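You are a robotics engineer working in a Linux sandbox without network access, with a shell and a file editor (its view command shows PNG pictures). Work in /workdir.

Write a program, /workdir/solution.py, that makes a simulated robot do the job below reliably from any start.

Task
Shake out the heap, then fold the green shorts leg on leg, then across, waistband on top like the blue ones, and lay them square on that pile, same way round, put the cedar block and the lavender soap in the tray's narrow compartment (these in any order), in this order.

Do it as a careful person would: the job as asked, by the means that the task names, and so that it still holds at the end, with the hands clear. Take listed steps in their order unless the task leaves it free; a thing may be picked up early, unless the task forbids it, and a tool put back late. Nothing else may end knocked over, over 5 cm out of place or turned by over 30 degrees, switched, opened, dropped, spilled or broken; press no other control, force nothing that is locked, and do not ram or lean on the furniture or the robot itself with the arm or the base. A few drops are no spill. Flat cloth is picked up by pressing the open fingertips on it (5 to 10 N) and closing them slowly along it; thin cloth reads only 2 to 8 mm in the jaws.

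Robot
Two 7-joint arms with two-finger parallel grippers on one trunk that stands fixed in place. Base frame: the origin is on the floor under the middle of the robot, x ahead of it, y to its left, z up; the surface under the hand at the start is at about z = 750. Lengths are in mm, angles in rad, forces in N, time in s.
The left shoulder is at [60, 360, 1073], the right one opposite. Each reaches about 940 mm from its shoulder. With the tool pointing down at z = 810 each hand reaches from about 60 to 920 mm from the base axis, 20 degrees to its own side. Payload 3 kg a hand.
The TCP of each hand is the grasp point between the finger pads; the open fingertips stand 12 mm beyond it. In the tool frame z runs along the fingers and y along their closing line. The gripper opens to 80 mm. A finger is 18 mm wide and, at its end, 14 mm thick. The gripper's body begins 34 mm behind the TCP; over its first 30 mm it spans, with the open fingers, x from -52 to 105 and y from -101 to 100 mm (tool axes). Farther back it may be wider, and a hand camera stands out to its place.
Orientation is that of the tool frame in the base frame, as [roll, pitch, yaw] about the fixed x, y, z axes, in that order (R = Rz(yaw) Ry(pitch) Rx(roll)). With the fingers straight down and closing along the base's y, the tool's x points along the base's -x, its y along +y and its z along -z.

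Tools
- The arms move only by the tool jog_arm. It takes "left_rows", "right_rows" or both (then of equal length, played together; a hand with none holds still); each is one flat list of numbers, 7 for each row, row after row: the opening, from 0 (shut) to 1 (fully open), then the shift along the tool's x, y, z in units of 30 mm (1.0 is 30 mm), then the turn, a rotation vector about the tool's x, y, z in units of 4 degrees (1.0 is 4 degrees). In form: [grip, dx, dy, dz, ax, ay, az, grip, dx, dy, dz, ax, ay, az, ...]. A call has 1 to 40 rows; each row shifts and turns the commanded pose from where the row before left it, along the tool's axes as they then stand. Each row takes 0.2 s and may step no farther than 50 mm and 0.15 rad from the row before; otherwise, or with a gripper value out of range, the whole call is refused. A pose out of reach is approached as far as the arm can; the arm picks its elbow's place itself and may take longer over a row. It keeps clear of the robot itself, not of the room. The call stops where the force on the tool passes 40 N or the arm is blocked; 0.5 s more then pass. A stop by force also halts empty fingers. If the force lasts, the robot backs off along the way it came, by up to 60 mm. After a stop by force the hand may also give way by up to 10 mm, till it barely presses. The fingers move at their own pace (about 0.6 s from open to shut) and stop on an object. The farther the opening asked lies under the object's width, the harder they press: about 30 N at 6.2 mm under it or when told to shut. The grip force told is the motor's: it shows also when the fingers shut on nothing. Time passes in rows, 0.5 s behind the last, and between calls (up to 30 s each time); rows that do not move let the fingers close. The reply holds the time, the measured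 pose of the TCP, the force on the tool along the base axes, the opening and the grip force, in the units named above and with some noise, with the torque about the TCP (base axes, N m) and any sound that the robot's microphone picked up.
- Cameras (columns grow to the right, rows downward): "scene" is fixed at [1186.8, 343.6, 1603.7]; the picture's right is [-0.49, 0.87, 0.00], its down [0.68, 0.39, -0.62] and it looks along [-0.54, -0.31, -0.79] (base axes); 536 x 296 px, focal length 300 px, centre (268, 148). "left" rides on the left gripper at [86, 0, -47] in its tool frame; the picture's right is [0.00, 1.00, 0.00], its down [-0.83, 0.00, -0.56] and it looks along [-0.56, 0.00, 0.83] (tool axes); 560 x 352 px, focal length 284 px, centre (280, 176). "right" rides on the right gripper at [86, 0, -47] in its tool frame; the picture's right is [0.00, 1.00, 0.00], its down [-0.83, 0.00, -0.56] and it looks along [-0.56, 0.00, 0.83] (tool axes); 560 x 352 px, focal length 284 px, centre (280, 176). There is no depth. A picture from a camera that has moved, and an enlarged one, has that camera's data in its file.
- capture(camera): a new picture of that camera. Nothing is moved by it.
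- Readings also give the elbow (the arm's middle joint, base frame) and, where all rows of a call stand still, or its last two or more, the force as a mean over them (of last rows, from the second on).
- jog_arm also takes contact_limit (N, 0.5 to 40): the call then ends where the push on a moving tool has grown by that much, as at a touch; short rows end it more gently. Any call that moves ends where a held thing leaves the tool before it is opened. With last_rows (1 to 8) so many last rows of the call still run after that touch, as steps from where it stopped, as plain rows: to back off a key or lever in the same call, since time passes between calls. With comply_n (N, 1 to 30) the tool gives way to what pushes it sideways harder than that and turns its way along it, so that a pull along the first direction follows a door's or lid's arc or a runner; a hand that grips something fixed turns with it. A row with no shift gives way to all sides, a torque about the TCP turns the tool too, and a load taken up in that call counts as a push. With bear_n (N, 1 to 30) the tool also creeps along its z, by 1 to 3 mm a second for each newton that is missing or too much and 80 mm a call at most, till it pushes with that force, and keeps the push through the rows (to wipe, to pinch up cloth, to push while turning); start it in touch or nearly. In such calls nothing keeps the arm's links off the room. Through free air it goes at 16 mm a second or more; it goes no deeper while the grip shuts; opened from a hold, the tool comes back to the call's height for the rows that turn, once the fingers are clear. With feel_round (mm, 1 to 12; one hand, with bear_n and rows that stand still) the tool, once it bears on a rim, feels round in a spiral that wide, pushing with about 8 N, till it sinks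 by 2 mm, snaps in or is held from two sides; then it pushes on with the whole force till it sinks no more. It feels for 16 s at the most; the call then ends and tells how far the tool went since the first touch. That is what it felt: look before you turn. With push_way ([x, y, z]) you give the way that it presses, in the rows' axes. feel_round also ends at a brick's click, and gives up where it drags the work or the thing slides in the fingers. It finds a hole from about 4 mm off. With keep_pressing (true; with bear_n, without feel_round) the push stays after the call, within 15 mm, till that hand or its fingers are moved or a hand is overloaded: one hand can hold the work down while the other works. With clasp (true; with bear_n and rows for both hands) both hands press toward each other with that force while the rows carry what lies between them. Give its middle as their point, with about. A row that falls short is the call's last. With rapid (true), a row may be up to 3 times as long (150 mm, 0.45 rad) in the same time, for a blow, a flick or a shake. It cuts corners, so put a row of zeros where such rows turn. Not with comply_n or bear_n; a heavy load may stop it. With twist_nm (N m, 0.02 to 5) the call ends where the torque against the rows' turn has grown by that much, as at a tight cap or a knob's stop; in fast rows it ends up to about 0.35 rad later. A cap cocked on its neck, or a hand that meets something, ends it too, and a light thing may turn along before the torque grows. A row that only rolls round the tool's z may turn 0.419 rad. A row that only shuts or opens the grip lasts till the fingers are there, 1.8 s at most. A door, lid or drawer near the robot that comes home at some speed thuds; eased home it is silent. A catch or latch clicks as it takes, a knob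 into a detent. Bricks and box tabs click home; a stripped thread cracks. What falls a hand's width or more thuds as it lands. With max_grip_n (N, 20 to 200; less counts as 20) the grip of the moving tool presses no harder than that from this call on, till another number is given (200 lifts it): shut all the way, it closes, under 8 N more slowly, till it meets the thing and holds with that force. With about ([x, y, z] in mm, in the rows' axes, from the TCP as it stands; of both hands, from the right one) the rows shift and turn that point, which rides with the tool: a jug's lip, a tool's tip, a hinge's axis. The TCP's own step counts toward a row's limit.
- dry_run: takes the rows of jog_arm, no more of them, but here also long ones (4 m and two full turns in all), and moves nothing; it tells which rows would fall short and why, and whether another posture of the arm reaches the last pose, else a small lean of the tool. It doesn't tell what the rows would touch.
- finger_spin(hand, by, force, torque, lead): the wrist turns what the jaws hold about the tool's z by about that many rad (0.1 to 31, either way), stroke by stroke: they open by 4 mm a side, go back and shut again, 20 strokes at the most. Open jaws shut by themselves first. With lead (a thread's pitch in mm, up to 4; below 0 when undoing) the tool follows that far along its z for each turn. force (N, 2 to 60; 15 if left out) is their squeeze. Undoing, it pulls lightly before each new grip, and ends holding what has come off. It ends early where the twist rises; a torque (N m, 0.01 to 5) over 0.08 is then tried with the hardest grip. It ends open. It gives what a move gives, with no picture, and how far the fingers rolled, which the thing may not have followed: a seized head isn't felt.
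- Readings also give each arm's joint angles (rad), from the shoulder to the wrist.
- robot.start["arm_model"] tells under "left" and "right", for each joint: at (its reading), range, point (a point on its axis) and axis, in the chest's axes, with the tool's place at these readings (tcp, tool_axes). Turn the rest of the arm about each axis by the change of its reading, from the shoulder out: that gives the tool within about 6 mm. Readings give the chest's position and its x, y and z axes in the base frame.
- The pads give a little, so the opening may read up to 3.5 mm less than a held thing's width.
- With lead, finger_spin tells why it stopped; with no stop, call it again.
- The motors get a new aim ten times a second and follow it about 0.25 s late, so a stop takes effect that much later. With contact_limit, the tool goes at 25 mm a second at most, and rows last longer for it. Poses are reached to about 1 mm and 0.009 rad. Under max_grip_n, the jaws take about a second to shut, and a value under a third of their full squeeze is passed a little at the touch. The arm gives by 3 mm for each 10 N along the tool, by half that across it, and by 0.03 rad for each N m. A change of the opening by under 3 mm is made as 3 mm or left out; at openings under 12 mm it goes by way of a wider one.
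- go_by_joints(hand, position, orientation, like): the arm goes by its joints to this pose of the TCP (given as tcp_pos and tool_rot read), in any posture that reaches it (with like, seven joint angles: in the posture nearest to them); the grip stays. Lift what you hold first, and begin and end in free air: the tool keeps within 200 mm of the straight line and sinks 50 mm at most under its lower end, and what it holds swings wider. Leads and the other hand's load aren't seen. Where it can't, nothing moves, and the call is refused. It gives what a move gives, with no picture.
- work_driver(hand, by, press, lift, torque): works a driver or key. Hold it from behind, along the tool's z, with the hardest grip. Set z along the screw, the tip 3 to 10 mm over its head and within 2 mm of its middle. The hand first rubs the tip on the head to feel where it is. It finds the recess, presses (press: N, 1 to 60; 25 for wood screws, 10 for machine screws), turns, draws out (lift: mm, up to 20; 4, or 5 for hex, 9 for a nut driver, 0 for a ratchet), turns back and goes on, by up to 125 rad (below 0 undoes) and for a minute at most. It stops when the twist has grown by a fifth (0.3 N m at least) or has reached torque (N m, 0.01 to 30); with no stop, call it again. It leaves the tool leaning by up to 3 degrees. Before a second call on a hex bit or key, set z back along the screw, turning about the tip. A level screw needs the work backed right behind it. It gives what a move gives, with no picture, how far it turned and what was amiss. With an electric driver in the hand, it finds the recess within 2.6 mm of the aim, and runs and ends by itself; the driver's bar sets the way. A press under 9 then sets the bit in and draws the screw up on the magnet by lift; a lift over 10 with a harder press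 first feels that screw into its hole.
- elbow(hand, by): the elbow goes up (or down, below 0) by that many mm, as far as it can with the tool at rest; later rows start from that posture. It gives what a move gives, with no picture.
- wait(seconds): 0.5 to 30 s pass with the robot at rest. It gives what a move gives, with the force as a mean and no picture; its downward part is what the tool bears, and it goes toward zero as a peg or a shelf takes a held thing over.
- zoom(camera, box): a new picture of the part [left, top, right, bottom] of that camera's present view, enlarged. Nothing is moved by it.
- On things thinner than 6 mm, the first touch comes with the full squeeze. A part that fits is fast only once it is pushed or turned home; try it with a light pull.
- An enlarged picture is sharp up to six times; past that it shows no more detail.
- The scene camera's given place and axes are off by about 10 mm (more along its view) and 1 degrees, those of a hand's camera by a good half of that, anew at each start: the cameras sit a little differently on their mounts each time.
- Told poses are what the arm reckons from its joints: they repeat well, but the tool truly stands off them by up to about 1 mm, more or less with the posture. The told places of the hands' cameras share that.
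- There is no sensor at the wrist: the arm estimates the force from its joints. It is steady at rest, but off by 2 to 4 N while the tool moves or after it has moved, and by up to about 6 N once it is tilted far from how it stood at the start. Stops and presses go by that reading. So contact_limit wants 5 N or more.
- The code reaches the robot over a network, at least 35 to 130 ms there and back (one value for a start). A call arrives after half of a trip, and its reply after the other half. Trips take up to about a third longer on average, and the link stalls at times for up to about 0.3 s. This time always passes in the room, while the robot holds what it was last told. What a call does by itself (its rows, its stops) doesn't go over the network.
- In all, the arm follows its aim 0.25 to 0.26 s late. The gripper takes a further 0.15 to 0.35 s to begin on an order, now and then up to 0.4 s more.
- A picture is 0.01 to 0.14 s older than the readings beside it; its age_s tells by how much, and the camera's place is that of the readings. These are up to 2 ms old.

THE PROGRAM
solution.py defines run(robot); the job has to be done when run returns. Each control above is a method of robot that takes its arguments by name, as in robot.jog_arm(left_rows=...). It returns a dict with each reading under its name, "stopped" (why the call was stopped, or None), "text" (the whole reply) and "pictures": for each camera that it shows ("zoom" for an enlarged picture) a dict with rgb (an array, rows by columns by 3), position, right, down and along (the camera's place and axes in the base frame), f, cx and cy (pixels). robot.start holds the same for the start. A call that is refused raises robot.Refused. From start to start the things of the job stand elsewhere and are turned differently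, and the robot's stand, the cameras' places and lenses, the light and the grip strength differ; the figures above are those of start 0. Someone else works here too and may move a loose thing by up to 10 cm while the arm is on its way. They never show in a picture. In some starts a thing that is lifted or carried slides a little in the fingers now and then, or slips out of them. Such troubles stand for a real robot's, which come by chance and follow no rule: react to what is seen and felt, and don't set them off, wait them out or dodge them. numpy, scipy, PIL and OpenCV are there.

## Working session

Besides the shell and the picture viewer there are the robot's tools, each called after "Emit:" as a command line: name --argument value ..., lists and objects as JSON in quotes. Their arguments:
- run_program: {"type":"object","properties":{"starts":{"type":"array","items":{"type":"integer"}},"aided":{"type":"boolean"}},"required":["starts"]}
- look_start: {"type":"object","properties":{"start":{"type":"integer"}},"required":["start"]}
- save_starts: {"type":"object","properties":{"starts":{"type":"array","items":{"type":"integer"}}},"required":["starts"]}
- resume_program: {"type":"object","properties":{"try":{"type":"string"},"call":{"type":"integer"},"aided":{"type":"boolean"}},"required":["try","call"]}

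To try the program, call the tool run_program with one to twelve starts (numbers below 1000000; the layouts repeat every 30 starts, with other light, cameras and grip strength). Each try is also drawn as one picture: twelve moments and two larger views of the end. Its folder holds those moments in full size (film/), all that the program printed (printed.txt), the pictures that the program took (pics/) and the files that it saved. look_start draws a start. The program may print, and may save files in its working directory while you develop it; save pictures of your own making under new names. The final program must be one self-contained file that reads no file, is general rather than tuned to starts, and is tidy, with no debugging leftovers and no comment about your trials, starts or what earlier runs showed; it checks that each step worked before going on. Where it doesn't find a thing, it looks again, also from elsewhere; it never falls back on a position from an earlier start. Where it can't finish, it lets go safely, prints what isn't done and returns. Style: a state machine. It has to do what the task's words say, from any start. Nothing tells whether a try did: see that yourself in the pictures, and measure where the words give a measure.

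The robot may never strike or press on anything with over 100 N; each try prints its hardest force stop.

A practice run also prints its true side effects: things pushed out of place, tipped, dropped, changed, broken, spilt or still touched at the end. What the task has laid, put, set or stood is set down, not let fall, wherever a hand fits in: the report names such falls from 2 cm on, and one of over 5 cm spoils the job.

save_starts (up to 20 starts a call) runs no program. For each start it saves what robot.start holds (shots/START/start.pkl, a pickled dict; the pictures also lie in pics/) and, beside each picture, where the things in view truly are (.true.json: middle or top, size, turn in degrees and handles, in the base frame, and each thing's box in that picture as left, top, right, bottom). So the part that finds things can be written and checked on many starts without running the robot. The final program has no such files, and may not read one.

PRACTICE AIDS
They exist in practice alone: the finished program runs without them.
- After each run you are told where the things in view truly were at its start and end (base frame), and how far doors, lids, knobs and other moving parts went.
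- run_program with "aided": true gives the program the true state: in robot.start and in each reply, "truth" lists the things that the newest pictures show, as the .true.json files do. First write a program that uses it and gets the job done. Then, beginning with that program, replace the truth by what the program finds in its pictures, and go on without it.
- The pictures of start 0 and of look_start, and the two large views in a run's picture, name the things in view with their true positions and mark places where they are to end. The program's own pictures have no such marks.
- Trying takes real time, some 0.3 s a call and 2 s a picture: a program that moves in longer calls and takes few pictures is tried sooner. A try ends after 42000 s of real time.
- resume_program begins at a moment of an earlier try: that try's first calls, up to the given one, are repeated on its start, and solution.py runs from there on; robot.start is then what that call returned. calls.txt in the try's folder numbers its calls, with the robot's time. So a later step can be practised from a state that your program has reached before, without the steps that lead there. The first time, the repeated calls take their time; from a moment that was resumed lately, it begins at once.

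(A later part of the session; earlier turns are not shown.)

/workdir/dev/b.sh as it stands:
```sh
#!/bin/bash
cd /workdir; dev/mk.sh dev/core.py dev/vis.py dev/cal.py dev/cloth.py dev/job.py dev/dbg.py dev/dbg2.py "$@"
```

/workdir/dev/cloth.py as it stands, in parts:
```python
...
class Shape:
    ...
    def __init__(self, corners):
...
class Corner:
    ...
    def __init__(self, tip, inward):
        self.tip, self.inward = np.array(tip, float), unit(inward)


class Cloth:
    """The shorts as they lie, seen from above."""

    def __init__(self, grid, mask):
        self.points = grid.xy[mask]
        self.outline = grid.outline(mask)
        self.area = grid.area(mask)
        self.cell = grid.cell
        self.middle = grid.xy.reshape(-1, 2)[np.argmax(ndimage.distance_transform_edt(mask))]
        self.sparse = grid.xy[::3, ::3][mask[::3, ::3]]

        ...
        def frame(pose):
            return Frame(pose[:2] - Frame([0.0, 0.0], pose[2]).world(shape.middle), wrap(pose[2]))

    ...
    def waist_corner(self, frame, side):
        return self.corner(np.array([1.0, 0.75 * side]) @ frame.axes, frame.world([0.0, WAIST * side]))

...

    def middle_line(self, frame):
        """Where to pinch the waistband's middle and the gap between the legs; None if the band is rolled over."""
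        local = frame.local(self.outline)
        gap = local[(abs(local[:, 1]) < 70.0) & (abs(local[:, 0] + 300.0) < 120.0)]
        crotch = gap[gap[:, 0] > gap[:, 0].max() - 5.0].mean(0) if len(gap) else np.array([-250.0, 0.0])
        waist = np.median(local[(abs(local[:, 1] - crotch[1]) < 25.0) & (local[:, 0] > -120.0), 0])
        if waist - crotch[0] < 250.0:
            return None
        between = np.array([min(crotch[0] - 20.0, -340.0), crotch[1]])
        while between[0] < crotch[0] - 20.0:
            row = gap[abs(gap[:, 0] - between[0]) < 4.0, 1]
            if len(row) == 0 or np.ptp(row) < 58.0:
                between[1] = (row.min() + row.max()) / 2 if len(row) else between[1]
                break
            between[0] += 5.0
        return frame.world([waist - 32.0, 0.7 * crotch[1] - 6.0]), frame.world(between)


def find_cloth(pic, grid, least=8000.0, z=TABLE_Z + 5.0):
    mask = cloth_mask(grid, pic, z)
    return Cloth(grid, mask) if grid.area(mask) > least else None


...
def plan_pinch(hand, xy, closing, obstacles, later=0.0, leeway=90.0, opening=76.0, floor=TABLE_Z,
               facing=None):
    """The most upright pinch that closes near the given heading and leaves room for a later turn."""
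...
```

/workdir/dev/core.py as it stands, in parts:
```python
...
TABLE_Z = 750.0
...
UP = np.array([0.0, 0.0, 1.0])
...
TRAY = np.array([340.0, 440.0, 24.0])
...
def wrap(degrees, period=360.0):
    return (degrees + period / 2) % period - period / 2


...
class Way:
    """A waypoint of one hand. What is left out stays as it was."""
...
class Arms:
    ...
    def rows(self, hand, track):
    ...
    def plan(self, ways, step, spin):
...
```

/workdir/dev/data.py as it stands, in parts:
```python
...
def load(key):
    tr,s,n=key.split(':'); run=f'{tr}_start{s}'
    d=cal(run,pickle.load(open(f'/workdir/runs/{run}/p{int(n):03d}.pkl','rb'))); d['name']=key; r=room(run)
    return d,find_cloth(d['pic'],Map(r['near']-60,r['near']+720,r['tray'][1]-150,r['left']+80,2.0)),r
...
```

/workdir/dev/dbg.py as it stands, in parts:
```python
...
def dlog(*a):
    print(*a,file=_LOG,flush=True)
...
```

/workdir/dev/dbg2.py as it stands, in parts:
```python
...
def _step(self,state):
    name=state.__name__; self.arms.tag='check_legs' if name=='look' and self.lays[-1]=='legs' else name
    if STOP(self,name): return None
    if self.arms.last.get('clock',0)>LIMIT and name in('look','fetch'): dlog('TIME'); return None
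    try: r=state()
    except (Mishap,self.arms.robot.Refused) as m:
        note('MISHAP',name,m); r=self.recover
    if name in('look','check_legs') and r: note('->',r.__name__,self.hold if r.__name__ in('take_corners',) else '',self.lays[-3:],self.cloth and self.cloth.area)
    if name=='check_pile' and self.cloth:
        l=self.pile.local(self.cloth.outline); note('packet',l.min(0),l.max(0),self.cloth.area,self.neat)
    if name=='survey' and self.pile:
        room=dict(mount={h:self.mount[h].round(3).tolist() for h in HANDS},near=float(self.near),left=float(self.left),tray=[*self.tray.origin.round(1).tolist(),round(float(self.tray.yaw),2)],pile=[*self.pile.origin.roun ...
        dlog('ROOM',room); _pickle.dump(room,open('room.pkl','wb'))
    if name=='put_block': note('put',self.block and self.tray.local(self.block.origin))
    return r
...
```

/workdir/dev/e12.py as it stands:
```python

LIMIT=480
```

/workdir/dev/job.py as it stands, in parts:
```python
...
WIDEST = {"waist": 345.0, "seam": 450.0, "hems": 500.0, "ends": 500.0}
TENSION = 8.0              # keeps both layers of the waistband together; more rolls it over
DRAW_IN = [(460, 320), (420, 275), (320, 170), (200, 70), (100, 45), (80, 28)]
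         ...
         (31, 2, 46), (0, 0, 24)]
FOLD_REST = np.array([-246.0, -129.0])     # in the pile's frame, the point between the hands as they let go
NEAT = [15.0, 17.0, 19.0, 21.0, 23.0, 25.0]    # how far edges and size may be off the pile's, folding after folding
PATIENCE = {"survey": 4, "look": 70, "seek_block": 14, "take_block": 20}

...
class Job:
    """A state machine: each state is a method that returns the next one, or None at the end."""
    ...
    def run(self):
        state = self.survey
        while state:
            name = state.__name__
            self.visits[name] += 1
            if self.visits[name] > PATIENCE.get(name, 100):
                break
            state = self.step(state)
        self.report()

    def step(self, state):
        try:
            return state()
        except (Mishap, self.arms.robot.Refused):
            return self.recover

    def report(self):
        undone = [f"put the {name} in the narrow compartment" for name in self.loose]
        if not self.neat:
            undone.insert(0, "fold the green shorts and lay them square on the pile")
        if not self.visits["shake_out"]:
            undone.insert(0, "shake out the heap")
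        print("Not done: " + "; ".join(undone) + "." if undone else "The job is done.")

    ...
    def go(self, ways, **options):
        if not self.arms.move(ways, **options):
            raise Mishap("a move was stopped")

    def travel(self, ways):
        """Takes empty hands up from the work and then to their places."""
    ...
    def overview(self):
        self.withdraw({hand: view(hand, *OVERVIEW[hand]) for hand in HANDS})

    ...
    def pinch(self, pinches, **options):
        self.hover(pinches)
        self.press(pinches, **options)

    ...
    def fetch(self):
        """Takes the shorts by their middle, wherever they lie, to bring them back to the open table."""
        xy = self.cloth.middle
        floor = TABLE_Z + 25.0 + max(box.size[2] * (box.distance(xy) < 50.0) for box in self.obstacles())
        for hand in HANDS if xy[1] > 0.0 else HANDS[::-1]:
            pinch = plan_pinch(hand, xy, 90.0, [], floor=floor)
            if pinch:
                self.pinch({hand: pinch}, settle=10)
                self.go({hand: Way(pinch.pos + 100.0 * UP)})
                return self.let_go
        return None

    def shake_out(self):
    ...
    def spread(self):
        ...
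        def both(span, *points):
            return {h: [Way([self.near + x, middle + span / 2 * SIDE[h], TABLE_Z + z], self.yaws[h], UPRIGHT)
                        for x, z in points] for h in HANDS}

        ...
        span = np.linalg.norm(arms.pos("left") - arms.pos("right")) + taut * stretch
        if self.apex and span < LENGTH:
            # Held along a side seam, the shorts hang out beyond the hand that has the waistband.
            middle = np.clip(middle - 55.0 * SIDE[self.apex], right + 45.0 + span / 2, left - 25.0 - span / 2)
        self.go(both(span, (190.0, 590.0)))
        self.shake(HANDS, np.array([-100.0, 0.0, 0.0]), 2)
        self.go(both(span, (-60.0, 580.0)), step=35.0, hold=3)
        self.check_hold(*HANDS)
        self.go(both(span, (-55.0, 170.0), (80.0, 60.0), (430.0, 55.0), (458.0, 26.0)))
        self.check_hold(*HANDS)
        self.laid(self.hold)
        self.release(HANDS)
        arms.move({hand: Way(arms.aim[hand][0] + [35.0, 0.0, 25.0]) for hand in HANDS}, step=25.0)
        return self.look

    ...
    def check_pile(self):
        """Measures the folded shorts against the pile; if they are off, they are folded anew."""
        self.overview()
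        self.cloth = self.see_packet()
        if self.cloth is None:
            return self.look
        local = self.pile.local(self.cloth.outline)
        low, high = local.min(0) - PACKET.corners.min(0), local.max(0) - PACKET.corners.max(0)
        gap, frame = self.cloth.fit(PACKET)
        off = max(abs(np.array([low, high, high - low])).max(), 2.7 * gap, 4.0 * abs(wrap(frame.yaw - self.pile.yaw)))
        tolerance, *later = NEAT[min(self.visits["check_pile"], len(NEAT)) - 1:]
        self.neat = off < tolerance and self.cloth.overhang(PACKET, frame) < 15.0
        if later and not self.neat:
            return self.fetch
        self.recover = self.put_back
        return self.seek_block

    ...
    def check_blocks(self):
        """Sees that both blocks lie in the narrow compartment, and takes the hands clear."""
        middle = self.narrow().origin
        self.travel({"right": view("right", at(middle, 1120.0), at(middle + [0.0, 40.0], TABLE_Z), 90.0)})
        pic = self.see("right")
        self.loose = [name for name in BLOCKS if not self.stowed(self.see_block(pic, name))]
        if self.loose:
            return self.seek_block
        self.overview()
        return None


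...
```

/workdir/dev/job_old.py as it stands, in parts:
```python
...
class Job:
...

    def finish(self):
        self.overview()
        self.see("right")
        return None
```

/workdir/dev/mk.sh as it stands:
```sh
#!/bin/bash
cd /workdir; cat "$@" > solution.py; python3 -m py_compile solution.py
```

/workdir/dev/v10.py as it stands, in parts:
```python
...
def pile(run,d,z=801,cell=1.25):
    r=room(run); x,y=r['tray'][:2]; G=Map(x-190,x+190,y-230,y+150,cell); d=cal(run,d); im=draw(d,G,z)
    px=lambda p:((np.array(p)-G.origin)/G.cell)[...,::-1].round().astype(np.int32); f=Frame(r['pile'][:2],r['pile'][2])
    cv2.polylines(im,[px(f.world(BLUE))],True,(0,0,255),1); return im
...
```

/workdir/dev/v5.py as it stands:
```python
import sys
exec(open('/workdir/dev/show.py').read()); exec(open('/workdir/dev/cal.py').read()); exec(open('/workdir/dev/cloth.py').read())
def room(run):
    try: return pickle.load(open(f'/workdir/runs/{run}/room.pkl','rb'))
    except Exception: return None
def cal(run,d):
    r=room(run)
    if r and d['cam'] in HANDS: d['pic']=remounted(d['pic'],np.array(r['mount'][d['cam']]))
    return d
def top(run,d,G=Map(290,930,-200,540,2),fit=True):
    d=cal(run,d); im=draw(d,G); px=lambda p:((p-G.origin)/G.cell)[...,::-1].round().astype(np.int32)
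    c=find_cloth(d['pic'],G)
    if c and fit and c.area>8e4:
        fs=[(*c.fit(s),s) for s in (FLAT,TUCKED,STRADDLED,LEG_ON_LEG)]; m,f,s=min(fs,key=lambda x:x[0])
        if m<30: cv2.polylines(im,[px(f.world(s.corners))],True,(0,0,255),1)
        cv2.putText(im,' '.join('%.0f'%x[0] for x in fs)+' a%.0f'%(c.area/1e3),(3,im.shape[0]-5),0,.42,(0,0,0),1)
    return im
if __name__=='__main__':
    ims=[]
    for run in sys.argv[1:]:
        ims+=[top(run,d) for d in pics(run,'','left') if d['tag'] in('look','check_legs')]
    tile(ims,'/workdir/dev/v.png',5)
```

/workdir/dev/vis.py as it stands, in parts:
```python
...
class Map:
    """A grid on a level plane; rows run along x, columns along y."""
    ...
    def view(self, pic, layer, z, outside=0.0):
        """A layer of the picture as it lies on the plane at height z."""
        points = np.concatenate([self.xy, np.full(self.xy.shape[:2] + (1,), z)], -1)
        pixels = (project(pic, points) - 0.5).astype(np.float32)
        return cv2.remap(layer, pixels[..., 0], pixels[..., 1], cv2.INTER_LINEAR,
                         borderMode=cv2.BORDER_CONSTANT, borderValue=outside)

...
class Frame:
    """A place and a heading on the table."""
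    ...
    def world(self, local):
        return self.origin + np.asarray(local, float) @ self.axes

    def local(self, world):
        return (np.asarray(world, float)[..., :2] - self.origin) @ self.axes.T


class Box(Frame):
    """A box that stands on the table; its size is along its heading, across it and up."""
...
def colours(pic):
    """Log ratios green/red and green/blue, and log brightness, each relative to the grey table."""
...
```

View /workdir/dev/v.png

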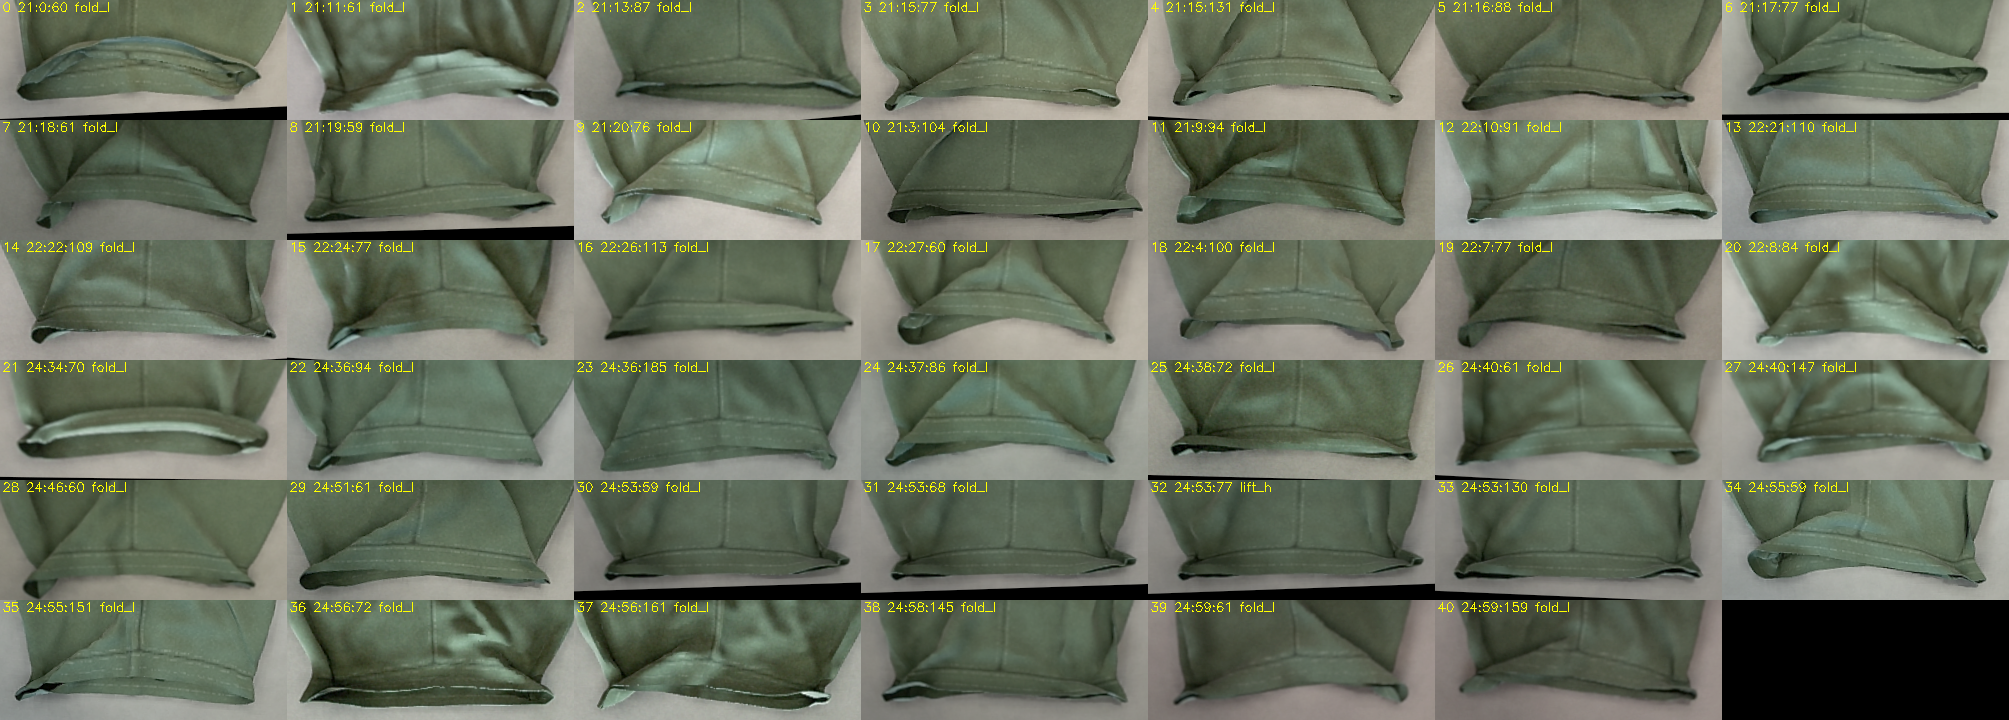

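```bash
cd /workdir && cat > dev/rb4.py <<'E'
exec(open('/workdir/dev/v5.py').read().split("\nif __name__")[0])
S=pickle.load(open('/tmp/ww.pkl','rb'))
for k,(run,n,pic,outline,o,yaw) in enumerate(S):
    f=Frame(o,yaw); l=f.local(outline)
    top=l[l[:,0]>-120]; mid=np.median(top[abs(top[:,1])<25,0])
    tips=[]
    for s in (1,-1):
        q=top[top[:,1]*s>0]; w=q@[1,0.75*s]; tips.append(q[np.argmax(w)])
    ear=np.mean([t[0] for t in tips])-mid
    ys=np.arange(-90,91,1.5); edge=np.array([top[abs(top[:,1]-y)<4,0].max() for y in ys]); edge=np.polyval(np.polyfit(ys,edge,2),ys)
    G=Map(-130,0,-90,91,1.5); G.xy[...,0]+=edge[None,:]; G.xy=f.world(G.xy)
    im=G.view(pic,np.log(pic['rgb'].astype(np.float32).mean(2)+6),755)
    g=ndimage.gaussian_filter(im,(1.5,8),order=(1,0))/1.5*100
    e=abs(g).mean(1); x=-130+1.5*np.arange(len(e))
    z=[e[(x>a)&(x<=b)].mean() for a,b in((-120,-90),(-90,-60),(-60,-40),(-40,-12))]
    print(k,run[1:3]+':'+run[9:],f'ear {ear:4.0f}',np.round(z,2),'***' if k in(0,21) else '*' if k in(6,36) else '')
E
python3 dev/rb4.py
```

```text
0 21:0 ear   -5 [0.61 2.52 2.01 0.99] ***
1 21:11 ear   20 [0.91 3.32 3.65 1.79] 
2 21:13 ear   -8 [0.23 0.58 0.77 4.56] 
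3 21:15 ear   17 [0.32 0.5  1.64 0.85] 
4 21:15 ear   27 [0.67 0.53 1.37 1.2 ] 
5 21:16 ear   17 [0.49 0.53 1.   1.18] 
6 21:17 ear  -12 [1.26 1.03 2.38 2.35] *
7 21:18 ear   34 [0.71 1.69 2.36 1.37] 
8 21:19 ear   -1 [0.22 0.23 0.84 1.13] 
9 21:20 ear   32 [0.54 0.88 1.7  0.8 ] 
10 21:3 ear    2 [0.51 0.18 0.44 1.99] 
11 21:9 ear   29 [0.59 2.15 2.13 1.82] 
12 22:10 ear   10 [0.54 0.72 1.06 2.72] 
13 22:21 ear   13 [0.34 0.65 1.12 1.26] 
14 22:22 ear   11 [0.58 1.38 1.32 1.51] 
15 22:24 ear   26 [1.13 0.62 1.24 1.19] 
16 22:26 ear    4 [0.4  0.35 1.57 1.64] 
17 22:27 ear   36 [0.7  1.41 1.24 1.03] 
18 22:4 ear   26 [0.37 0.37 1.68 0.58] 
19 22:7 ear   20 [0.49 0.42 1.44 1.41] 
20 22:8 ear   24 [1.1  1.46 2.29 0.9 ] 
21 24:34 ear   -0 [0.45 2.7  4.1  4.38] ***
22 24:36 ear   22 [0.44 0.59 1.35 0.95] 
23 24:36 ear   14 [0.6  0.76 1.11 0.99] 
24 24:37 ear   29 [0.91 0.64 1.38 1.19] 
25 24:38 ear   12 [0.68 1.04 1.05 2.38] 
26 24:40 ear   16 [0.68 0.96 1.23 1.14] 
27 24:40 ear   17 [1.84 1.49 1.61 2.08] 
28 24:46 ear   24 [0.41 0.21 0.72 1.16] 
29 24:51 ear   16 [0.52 0.81 1.86 0.81] 
30 24:53 ear   -3 [0.2  0.3  0.78 1.51] 
31 24:53 ear   -2 [0.25 0.24 0.71 1.52] 
32 24:53 ear   -3 [0.23 0.25 0.79 1.5 ] 
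33 24:53 ear    1 [0.27 0.24 0.64 1.56] 
34 24:55 ear   17 [0.38 1.06 1.   1.16] 
35 24:55 ear    8 [0.36 1.03 0.87 1.78] 
36 24:56 ear   -4 [1.83 2.2  2.24 3.32] *
37 24:56 ear    6 [1.26 2.14 2.25 2.83] 
38 24:58 ear   10 [0.27 0.45 1.17 1.61] 
39 24:59 ear   23 [0.55 0.81 1.28 0.72] 
40 24:59 ear    6 [0.62 0.79 1.41 1.31] 
```

```bash
cd /workdir && grep ' spread ' runs/024_start53/log.txt | sed -E 's/stopped in.*/STOP/' | cut -c1-190 | sed -n '16,20p'; grep ROOM runs/024_start53/log.txt | cut -c100-400; grep ' spread ' runs/024_start37/log.txt | sed -E 's/stopped in.*/STOP/' | cut -c1-190 | tail -3; cat > dev/e16.py <<'E'

def run(robot):
    job=Job(robot); A=job.arms; job.near=390.; job.left=452.; A.tag='dry'
    job.tray=Box([585,-407],0,TRAY); job.pile=Frame([720,-297],0)
    job.overview()
    far=([790.,130,1330.],[595.,130,750.],-180.)
    job.travel({'left':view('left',*far)})
    first=True
    for xl,y in ((860,140),(830,140),(800,140),(775,140),(830,175),(860,175)):
      for fl,fr in ((180.,0.),(180.,180.),(0.,0.),(0.,180.)):
        P={h:plan_pinch(h,np.array([x,y]),90.,[job.tray],90.0,0.0,80.0,facing=f) for h,x,f in(('left',xl,fl),('right',xl-295,fr))}
        if not all(P.values()): dlog(xl,y,fl,fr,'no plan'); continue
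        wish=dict(A.wish)
        T=A.plan({h:[Way(p.pos+75*UP,p.yaw,p.tilt,1.0),Way(p.pos)] for h,p in P.items()},100.,17.); A.wish=wish
        r=robot.dry_run(**{h+'_rows':A.rows(h,t) for h,t in T.items()})
        if first: dlog(r.keys()); first=False
        dlog(xl,y,fl,fr,[(round(p.yaw),p.tilt.round()) for p in P.values()],len(T['left']),r['text'][:300].replace('\n',' / '))
E
dev/b.sh dev/e16.py
```

```text
[57 121.6s 1640r] spread L(883 300 801) g35.6 f(-0 0 0) R(885 -30 830) g36.0 f(-0 -0 -1) | 453 -151 763 / 450 335 773 / 879 301 792 / 902 -44 772 / 902 124 761 0.79 794.0 
[89 205.2s 2094r] spread L(581 364 1338) g5.3 f(1 -1 -1) R(584 -90 1337) g3.7 f(0 1 -2) | 589 -111 1343 / 524 359 914 / 601 387 1356 / 594 239 1054 / 597 322 1220 0.2 1358.0 
[90 206.8s 2117r] spread L(581 384 1338) g5.3 f(1 -1 -1) R(584 -110 1337) g3.7 f(-0 3 -3) | 590 -131 1343 / 520 351 916 / 601 407 1356 / 591 235 1064 / 595 330 1223 0.21 1358.0 
[91 207.6s 2129r] spread L(580 381 1338) g5.3 f(1 -0 -1) R(584 -108 1337) g3.7 f(1 0 -2) | 589 -129 1343 / 524 353 915 / 600 404 1356 / 587 235 1063 / 594 328 1222 0.21 1358.0 
[92 210.3s 2169r] spread L(581 382 1336) g5.3 f(-0 -0 -1) R(585 -108 1336) g3.7 f(0 2 -2) | 590 -129 1342 / 836 335 1049 / 602 405 1354 / 666 225 1085 / 608 329 1222 0.33 1357.0 
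4, -1.221, 0.084, -0.092]}, 'near': 392.0, 'left': 452.0, 'tray': [585.9, -406.0, -0.6], 'pile': [717.0, -297.0, -0.67], 'blocks': {'cedar block': [844.8, -202.9, 104.1], 'lavender soap': [834.9, -366.9, 78.7]}}
[82 167.7s 2075r] spread L(798 344 779) g3.3 f(-0 -3 6) R(793 30 776) g4.4 f(-2 5 3) | 364 -18 759 / 382 478 752 / 806 363 768 / 808 11 784 / 783 172 773 0.72 789.0 
[83 169.9s 2110r] spread L(798 343 781) g36.3 f(-0 1 1) R(793 31 776) g36.3 f(-0 1 2) | 364 -18 759 / 383 478 752 / 788 362 766 / 795 26 806 / 793 169 755 0.73 807.0 
[84 171.1s 2124r] spread L(832 345 800) g36.3 f(2 -0 0) R(829 29 800) g36.3 f(-1 1 2) | 364 -18 759 / 383 478 752 / 824 348 776 / 830 19 769 / 799 165 755 0.75 786.0 
```

Emit:
run_program --starts '[53]' --aided true

```text
start 53: the program ran to its end; ended at 7 s after 26 calls; force stops 0; side effects: none; picture: runs/025_start53/film.png
truly, at the start (base frame, mm): green shorts middle [626.0, 67.0, 781.0], its own corners (two of the hem, then the upper outer ends) [[580.0, 108.0, 751.0], [600.0, 1.0, 751.0], [611.0, -11.0, 783.0], [520.0, 65.0, 752.0]], the middle of its top edge [660.0, -13.0, 807.0], 22% lying open; cedar block middle [845.0, -204.0, 761.0], turned -75.0 degrees; tray's narrow compartment top [587.0, -238.0, 756.0], turned -91.0 degrees; lavender soap middle [836.0, -368.0, 762.0], turned -101.0 degrees; folded blue shorts middle [586.0, -452.0, 780.0], turned -90.0 degrees; pine linen tray middle [585.0, -407.0, 762.0], turned -91.0 degrees; folded blue shorts middle [569.0, -464.0, 764.0], turned -91.0 degrees
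truly, at the end (base frame, mm): green shorts middle [626.0, 67.0, 781.0], its own corners (two of the hem, then the upper outer ends) [[580.0, 108.0, 751.0], [600.0, 1.0, 751.0], [611.0, -11.0, 783.0], [520.0, 65.0, 752.0]], the middle of its top edge [660.0, -13.0, 807.0], 22% lying open; cedar block middle [845.0, -204.0, 761.0], turned -75.0 degrees; tray's narrow compartment top [587.0, -238.0, 756.0], turned -91.0 degrees; lavender soap middle [836.0, -368.0, 762.0], turned -101.0 degrees; folded blue shorts middle [586.0, -452.0, 780.0], turned -90.0 degrees; pine linen tray middle [585.0, -407.0, 762.0], turned -91.0 degrees; folded blue shorts middle [569.0, -464.0, 764.0], turned -91.0 degrees
```

```bash
cd /workdir && tail -n +3 runs/025_start53/log.txt | sed 's/array//g; s/  */ /g; s/the arm would meet the other arm/MEET/g' | cut -c1-260
```

```text
dict_keys(['stopped', 'text', 'left hand would fall short', 'right hand would fall short', 'truth', 'pictures'])
860 140 180.0 0.0 [(-180, ([20., 0.])), (0, ([0., 0.]))] 7 left hand would fall short: row 7 (row 7: MEET; short by 31.0 mm and 0.0 rad; another posture of the arm reaches the last pose) / right hand would fall short: row 6, 7 (row 6: MEET; short by 31.0 mm an
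860 140 180.0 180.0 [(-180, ([20., 0.])), (0, ([0., 0.]))] 7 left hand would fall short: row 7 (row 7: MEET; short by 31.0 mm and 0.0 rad; another posture of the arm reaches the last pose) / right hand would fall short: row 6, 7 (row 6: MEET; short by 31.0 mm 
860 140 0.0 0.0 [(-180, ([20., 0.])), (0, ([0., 0.]))] 7 left hand would fall short: row 7 (row 7: MEET; short by 31.0 mm and 0.0 rad; another posture of the arm reaches the last pose) / right hand would fall short: row 6, 7 (row 6: MEET; short by 31.0 mm and 
860 140 0.0 180.0 [(-180, ([20., 0.])), (0, ([0., 0.]))] 7 left hand would fall short: row 7 (row 7: MEET; short by 31.0 mm and 0.0 rad; another posture of the arm reaches the last pose) / right hand would fall short: row 6, 7 (row 6: MEET; short by 31.0 mm an
830 140 180.0 0.0 [(-180, ([10., 0.])), (0, ([0., 0.]))] 7 every row is in reach
830 140 180.0 180.0 [(-180, ([10., 0.])), (0, ([0., 0.]))] 7 every row is in reach
830 140 0.0 0.0 [(0, ([10., -0.])), (0, ([0., 0.]))] 12 every row is in reach
830 140 0.0 180.0 [(0, ([10., -0.])), (0, ([0., 0.]))] 12 every row is in reach
800 140 180.0 0.0 [(-180, ([-0., -0.])), (0, ([0., 0.]))] 7 every row is in reach
800 140 180.0 180.0 [(-180, ([-0., -0.])), (0, ([0., 0.]))] 7 every row is in reach
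800 140 0.0 0.0 [(0, ([0., 0.])), (0, ([0., 0.]))] 12 every row is in reach
800 140 0.0 180.0 [(0, ([0., 0.])), (0, ([0., 0.]))] 12 every row is in reach
775 140 180.0 0.0 [(-180, ([-0., 0.])), (0, ([0., 0.]))] 7 every row is in reach
775 140 180.0 180.0 [(-180, ([-0., 0.])), (0, ([0., 0.]))] 7 every row is in reach
775 140 0.0 0.0 [(0, ([0., 0.])), (0, ([0., 0.]))] 12 every row is in reach
775 140 0.0 180.0 [(0, ([0., 0.])), (0, ([0., 0.]))] 12 every row is in reach
830 175 180.0 0.0 [(-180, ([5., 0.])), (0, ([0., 0.]))] 7 every row is in reach
830 175 180.0 180.0 [(-180, ([5., 0.])), (0, ([0., 0.]))] 7 every row is in reach
830 175 0.0 0.0 [(0, ([5., 0.])), (0, ([0., 0.]))] 12 every row is in reach
830 175 0.0 180.0 [(0, ([5., 0.])), (0, ([0., 0.]))] 12 every row is in reach
860 175 180.0 0.0 [(-180, ([15., -0.])), (0, ([0., 0.]))] 7 left hand would fall short: row 7 (row 7: MEET; short by 64.0 mm and 0.0 rad; another posture of the arm reaches the last pose) / right hand would fall short: row 6, 7 (row 6: MEET; short by 9.0 mm an
860 175 180.0 180.0 [(-180, ([15., -0.])), (0, ([0., 0.]))] 7 left hand would fall short: row 7 (row 7: MEET; short by 64.0 mm and 0.0 rad; another posture of the arm reaches the last pose) / right hand would fall short: row 6, 7 (row 6: MEET; short by 9.0 mm 
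860 175 0.0 0.0 [(-180, ([15., -0.])), (0, ([0., 0.]))] 7 left hand would fall short: row 7 (row 7: MEET; short by 64.0 mm and 0.0 rad; another posture of the arm reaches the last pose) / right hand would fall short: row 6, 7 (row 6: MEET; short by 9.0 mm and 
860 175 0.0 180.0 [(-180, ([15., -0.])), (0, ([0., 0.]))] 7 left hand would fall short: row 7 (row 7: MEET; short by 64.0 mm and 0.0 rad; another posture of the arm reaches the last pose) / right hand would fall short: row 6, 7 (row 6: MEET; short by 9.0 mm an
```

```bash
cd /workdir && python3 - <<'E'
s=open('dev/cloth.py').read()
s=s.replace('''    def __init__(self, grid, mask):
        self.points = grid.xy[mask]''','''    def __init__(self, pic, grid, mask):
        self.pic = pic
        self.points = grid.xy[mask]''')
s=s.replace("return Cloth(grid, mask) if","return Cloth(pic, grid, mask) if")
s=s.replace('''    def middle_line(self, frame):''','''    def rolled_back(self, frame, waist):
        """A waistband whose upper layer has rolled back draws its corners in and shows as a ridge."""
        corners = np.mean([frame.local(self.waist_corner(frame, side).tip)[0] for side in (1, -1)])
        strip = Map(waist - 120.0, waist - 40.0, -90.0, 90.0, 1.5)
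        strip.xy = frame.world(strip.xy)
        light = strip.view(self.pic, colours(self.pic)[..., 2].copy(), TABLE_Z + 5.0)
        ridges = abs(ndimage.gaussian_filter(light, (1.5, 8.0), order=(1, 0))).mean(1)
        DBG.append((corners - waist, ridges[20:].mean() - ridges[:20].mean()))
        return corners < waist + 10.0 and ridges[20:].mean() - ridges[:20].mean() > 0.012

    def middle_line(self, frame):''')
s=s.replace("if waist - crotch[0] < 250.0:","if waist - crotch[0] < 250.0 or self.rolled_back(frame, waist):")
open('dev/cloth.py','w').write(s)
E
cat > dev/rb5.py <<'E'
exec(open('/workdir/dev/v5.py').read().split("\nif __name__")[0])
S=pickle.load(open('/tmp/ww.pkl','rb')); DBG=[]
for k,(run,n,pic,outline,o,yaw) in enumerate(S):
    r=room(run); c=find_cloth(pic,Map(r['near']-60,r['near']+720,r['tray'][1]-150,r['left']+80,2.0))
    m=c.middle_line(Frame(o,yaw)); print(k,'%.0f %.1f'%(DBG[-1][0],DBG[-1][1]*1000),'ROLLED' if m is None else '',end=' | ')
E
python3 dev/rb5.py
```

```text
0 -3 18.9 ROLLED | 1 20 31.4  | 2 -9 6.7  | 3 15 5.5  | 4 26 -0.1  | 5 16 2.6  | 6 -14 2.7  | 7 34 12.9  | 8 -3 2.8  | 9 32 4.8  | 10 1 -3.8  | 11 28 20.3  | 12 11 2.9  | 13 12 5.3  | 14 10 10.4  | 15 26 -2.2  | 16 4 2.4  | 17 35 9.2  | 18 26 5.4  | 19 20 0.5  | 20 23 7.4  | 21 -0 24.8 ROLLED | 22 21 3.3  | 23 15 2.0  | 24 29 2.1  | 25 10 5.2  | 26 15 5.2  | 27 17 -6.7  | 28 24 -1.6  | 29 13 6.1  | 30 -3 2.1  | 31 -3 0.5  | 32 -4 0.9  | 33 -0 0.3  | 34 17 10.9  | 35 8 6.1  | 36 -5 3.0  | 37 5 11.0  | 38 9 6.1  | 39 20 5.1  | 40 6 4.9  | 
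```

```bash
cd /workdir && python3 - <<'E'
s=open('dev/cloth.py').read()
s=s.replace("        DBG.append((corners - waist, ridges[20:].mean() - ridges[:20].mean()))\n","").replace("ridges[:20].mean() > 0.012","ridges[:20].mean() > 0.01")
open('dev/cloth.py','w').write(s)
s=open('dev/job.py').read()
def rep(a,b):
    global s
    assert s.count(a)==1,a
    s=s.replace(a,b)
rep("FOLD_REST = np.array([-246.0, -129.0])","FOLD_REST = np.array([-242.0, -132.0])")
rep("NEAT = [15.0, 17.0, 19.0, 21.0, 23.0, 25.0]","NEAT = [17.0, 18.0, 19.0, 21.0, 23.0, 25.0]")
rep("4.0 * abs(wrap(frame.yaw - self.pile.yaw))","3.5 * abs(wrap(frame.yaw - self.pile.yaw))")
rep("floor = TABLE_Z + 25.0 + max(","floor = TABLE_Z + 12.0 + max(")
rep("self.pinch({hand: pinch}, settle=10)","self.pinch({hand: pinch}, force=8.0, settle=10)")
rep("""                return self.let_go
        return None
""","""                return self.let_go
        return self.finish
""")
rep("""        self.go(both(span, (-55.0, 170.0), (80.0, 60.0), (430.0, 55.0), (458.0, 26.0)))
""","""        far = min(458.0, FARTHEST_WAIST - self.near) if self.hold == "waist" else 458.0
        self.go(both(span, (-55.0, 170.0), (80.0, 60.0), (far - 28.0, 55.0), (far, 26.0)))
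""")
rep("TENSION = 8.0 ","FARTHEST_WAIST = 804.0     # beyond this x the arms get in each other's way along the middle line\nTENSION = 8.0 ")
rep("""            name = state.__name__
            self.visits[name] += 1
            if self.visits[name] > PATIENCE.get(name, 100):
                break
            state = self.step(state)
        self.report()
""","""            name = state.__name__
            self.visits[name] += 1
            state = self.step(state) if self.visits[name] <= PATIENCE.get(name, 100) else self.finish()
""")
rep("except (Mishap, self.arms.robot.Refused):","except (Mishap, ValueError, self.arms.robot.Refused):")
rep("""    def report(self):
        undone =""","""    def finish(self):
        \"\"\"Takes the hands clear and tells what isn't done.\"\"\"
        with suppress(self.arms.robot.Refused):
            self.overview()
        undone =""")
rep("""        if self.loose:
            return self.seek_block
        self.overview()
        return None
""","""        return self.seek_block if self.loose else self.finish
""")
rep("""\"\"\"Sees that both blocks lie in the narrow compartment, and takes the hands clear.\"\"\"""","""\"\"\"Sees that both blocks lie in the narrow compartment.\"\"\"""")
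rep('"look": 70','"look": 60')
open('dev/job.py','w').write(s)
s=open('dev/dbg2.py').read()
s=s.replace("dlog('TIME'); return None","dlog('TIME'); return self.finish").replace("except (Mishap,self.arms.robot.Refused) as m:","except (Mishap,ValueError,self.arms.robot.Refused) as m:")
open('dev/dbg2.py','w').write(s)
E
dev/b.sh dev/e12m.py; NEAR=-40 python3 dev/mock.py 1 | grep -v WRIST | tail -5; grep -c -- 'MISHAP' /tmp/mock/log.txt; ls runs/024_start46 runs/024_start46/pics | head -40 | tr '\n' ' '; head -c 600 runs/024_start46/calls.txt; cat runs/024_start46/pics/$(ls runs/024_start46/pics | grep json | tail -1) | head -c 700
```

```text
The job is done.
clock 414.39999999999986 calls 247
0
runs/024_start46: calls.txt film film.png log.txt p002.pkl p003.pkl p005.pkl p006.pkl p008.pkl p009.pkl p011.pkl p017.pkl p021.pkl p028.pkl p030.pkl p044.pkl p046.pkl p047.pkl p060.pkl p072.pkl p073.pkl p083.pkl p085.pkl p087.pkl p096.pkl p098.pkl p100.pkl p110.pkl p112.pkl pics printed.txt room.pkl solution.py  runs/024_start46/pics: 000_left.json 000_left.png 000_right.json 000_right.png 1 1.8 s jog_arm
2 1.9 s capture
3 2.0 s capture
4 4.0 s jog_arm
5 4.2 s capture
6 4.3 s capture
7 7.1 s jog_arm
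8 7.2 s capture
9 7.4 s capture
10 14.4 s jog_arm
11 14.5 s capture
12 17.1 s jog_arm
13 18.3 s jog_arm
14 22.2 s jog_arm
15 25.1 s jog_arm
16 28.1 s jog_arm
17 28.2 s capture
18 31.5 s jog_arm
19 33.5 s jog_arm
20 34.7 s jog_arm
21 34.8 s capture
22 36.5 s jog_arm
23 38.3 s jog_arm
24 39.6 s jog_arm
25 43.4 s jog_arm
26 46.3 s jog_arm
27 49.3 s jog_arm
28 49.4 s capture
29 52.3 s jog_arm
30 52.5 s capture
31 54.7 s jog_arm
32 56.7 s jog_arm
33 64.9 s jog_arm
34 68.2 s jog_arm
35 69.{"position": [550.4, -193.8, 1119.3], "right": [-1.0, 0.0005, -0.0024], "down": [0.0003, 0.9942, 0.1075], "along": [0.0025, 0.1075, -0.9942], "f": 283.5, "cx": 280.0, "cy": 176.0, "age_s": 0.05}
```

```bash
cd /workdir && echo "
LIMIT=750" > dev/e12.py && dev/b.sh dev/e12.py
```

```text
(no output)
```

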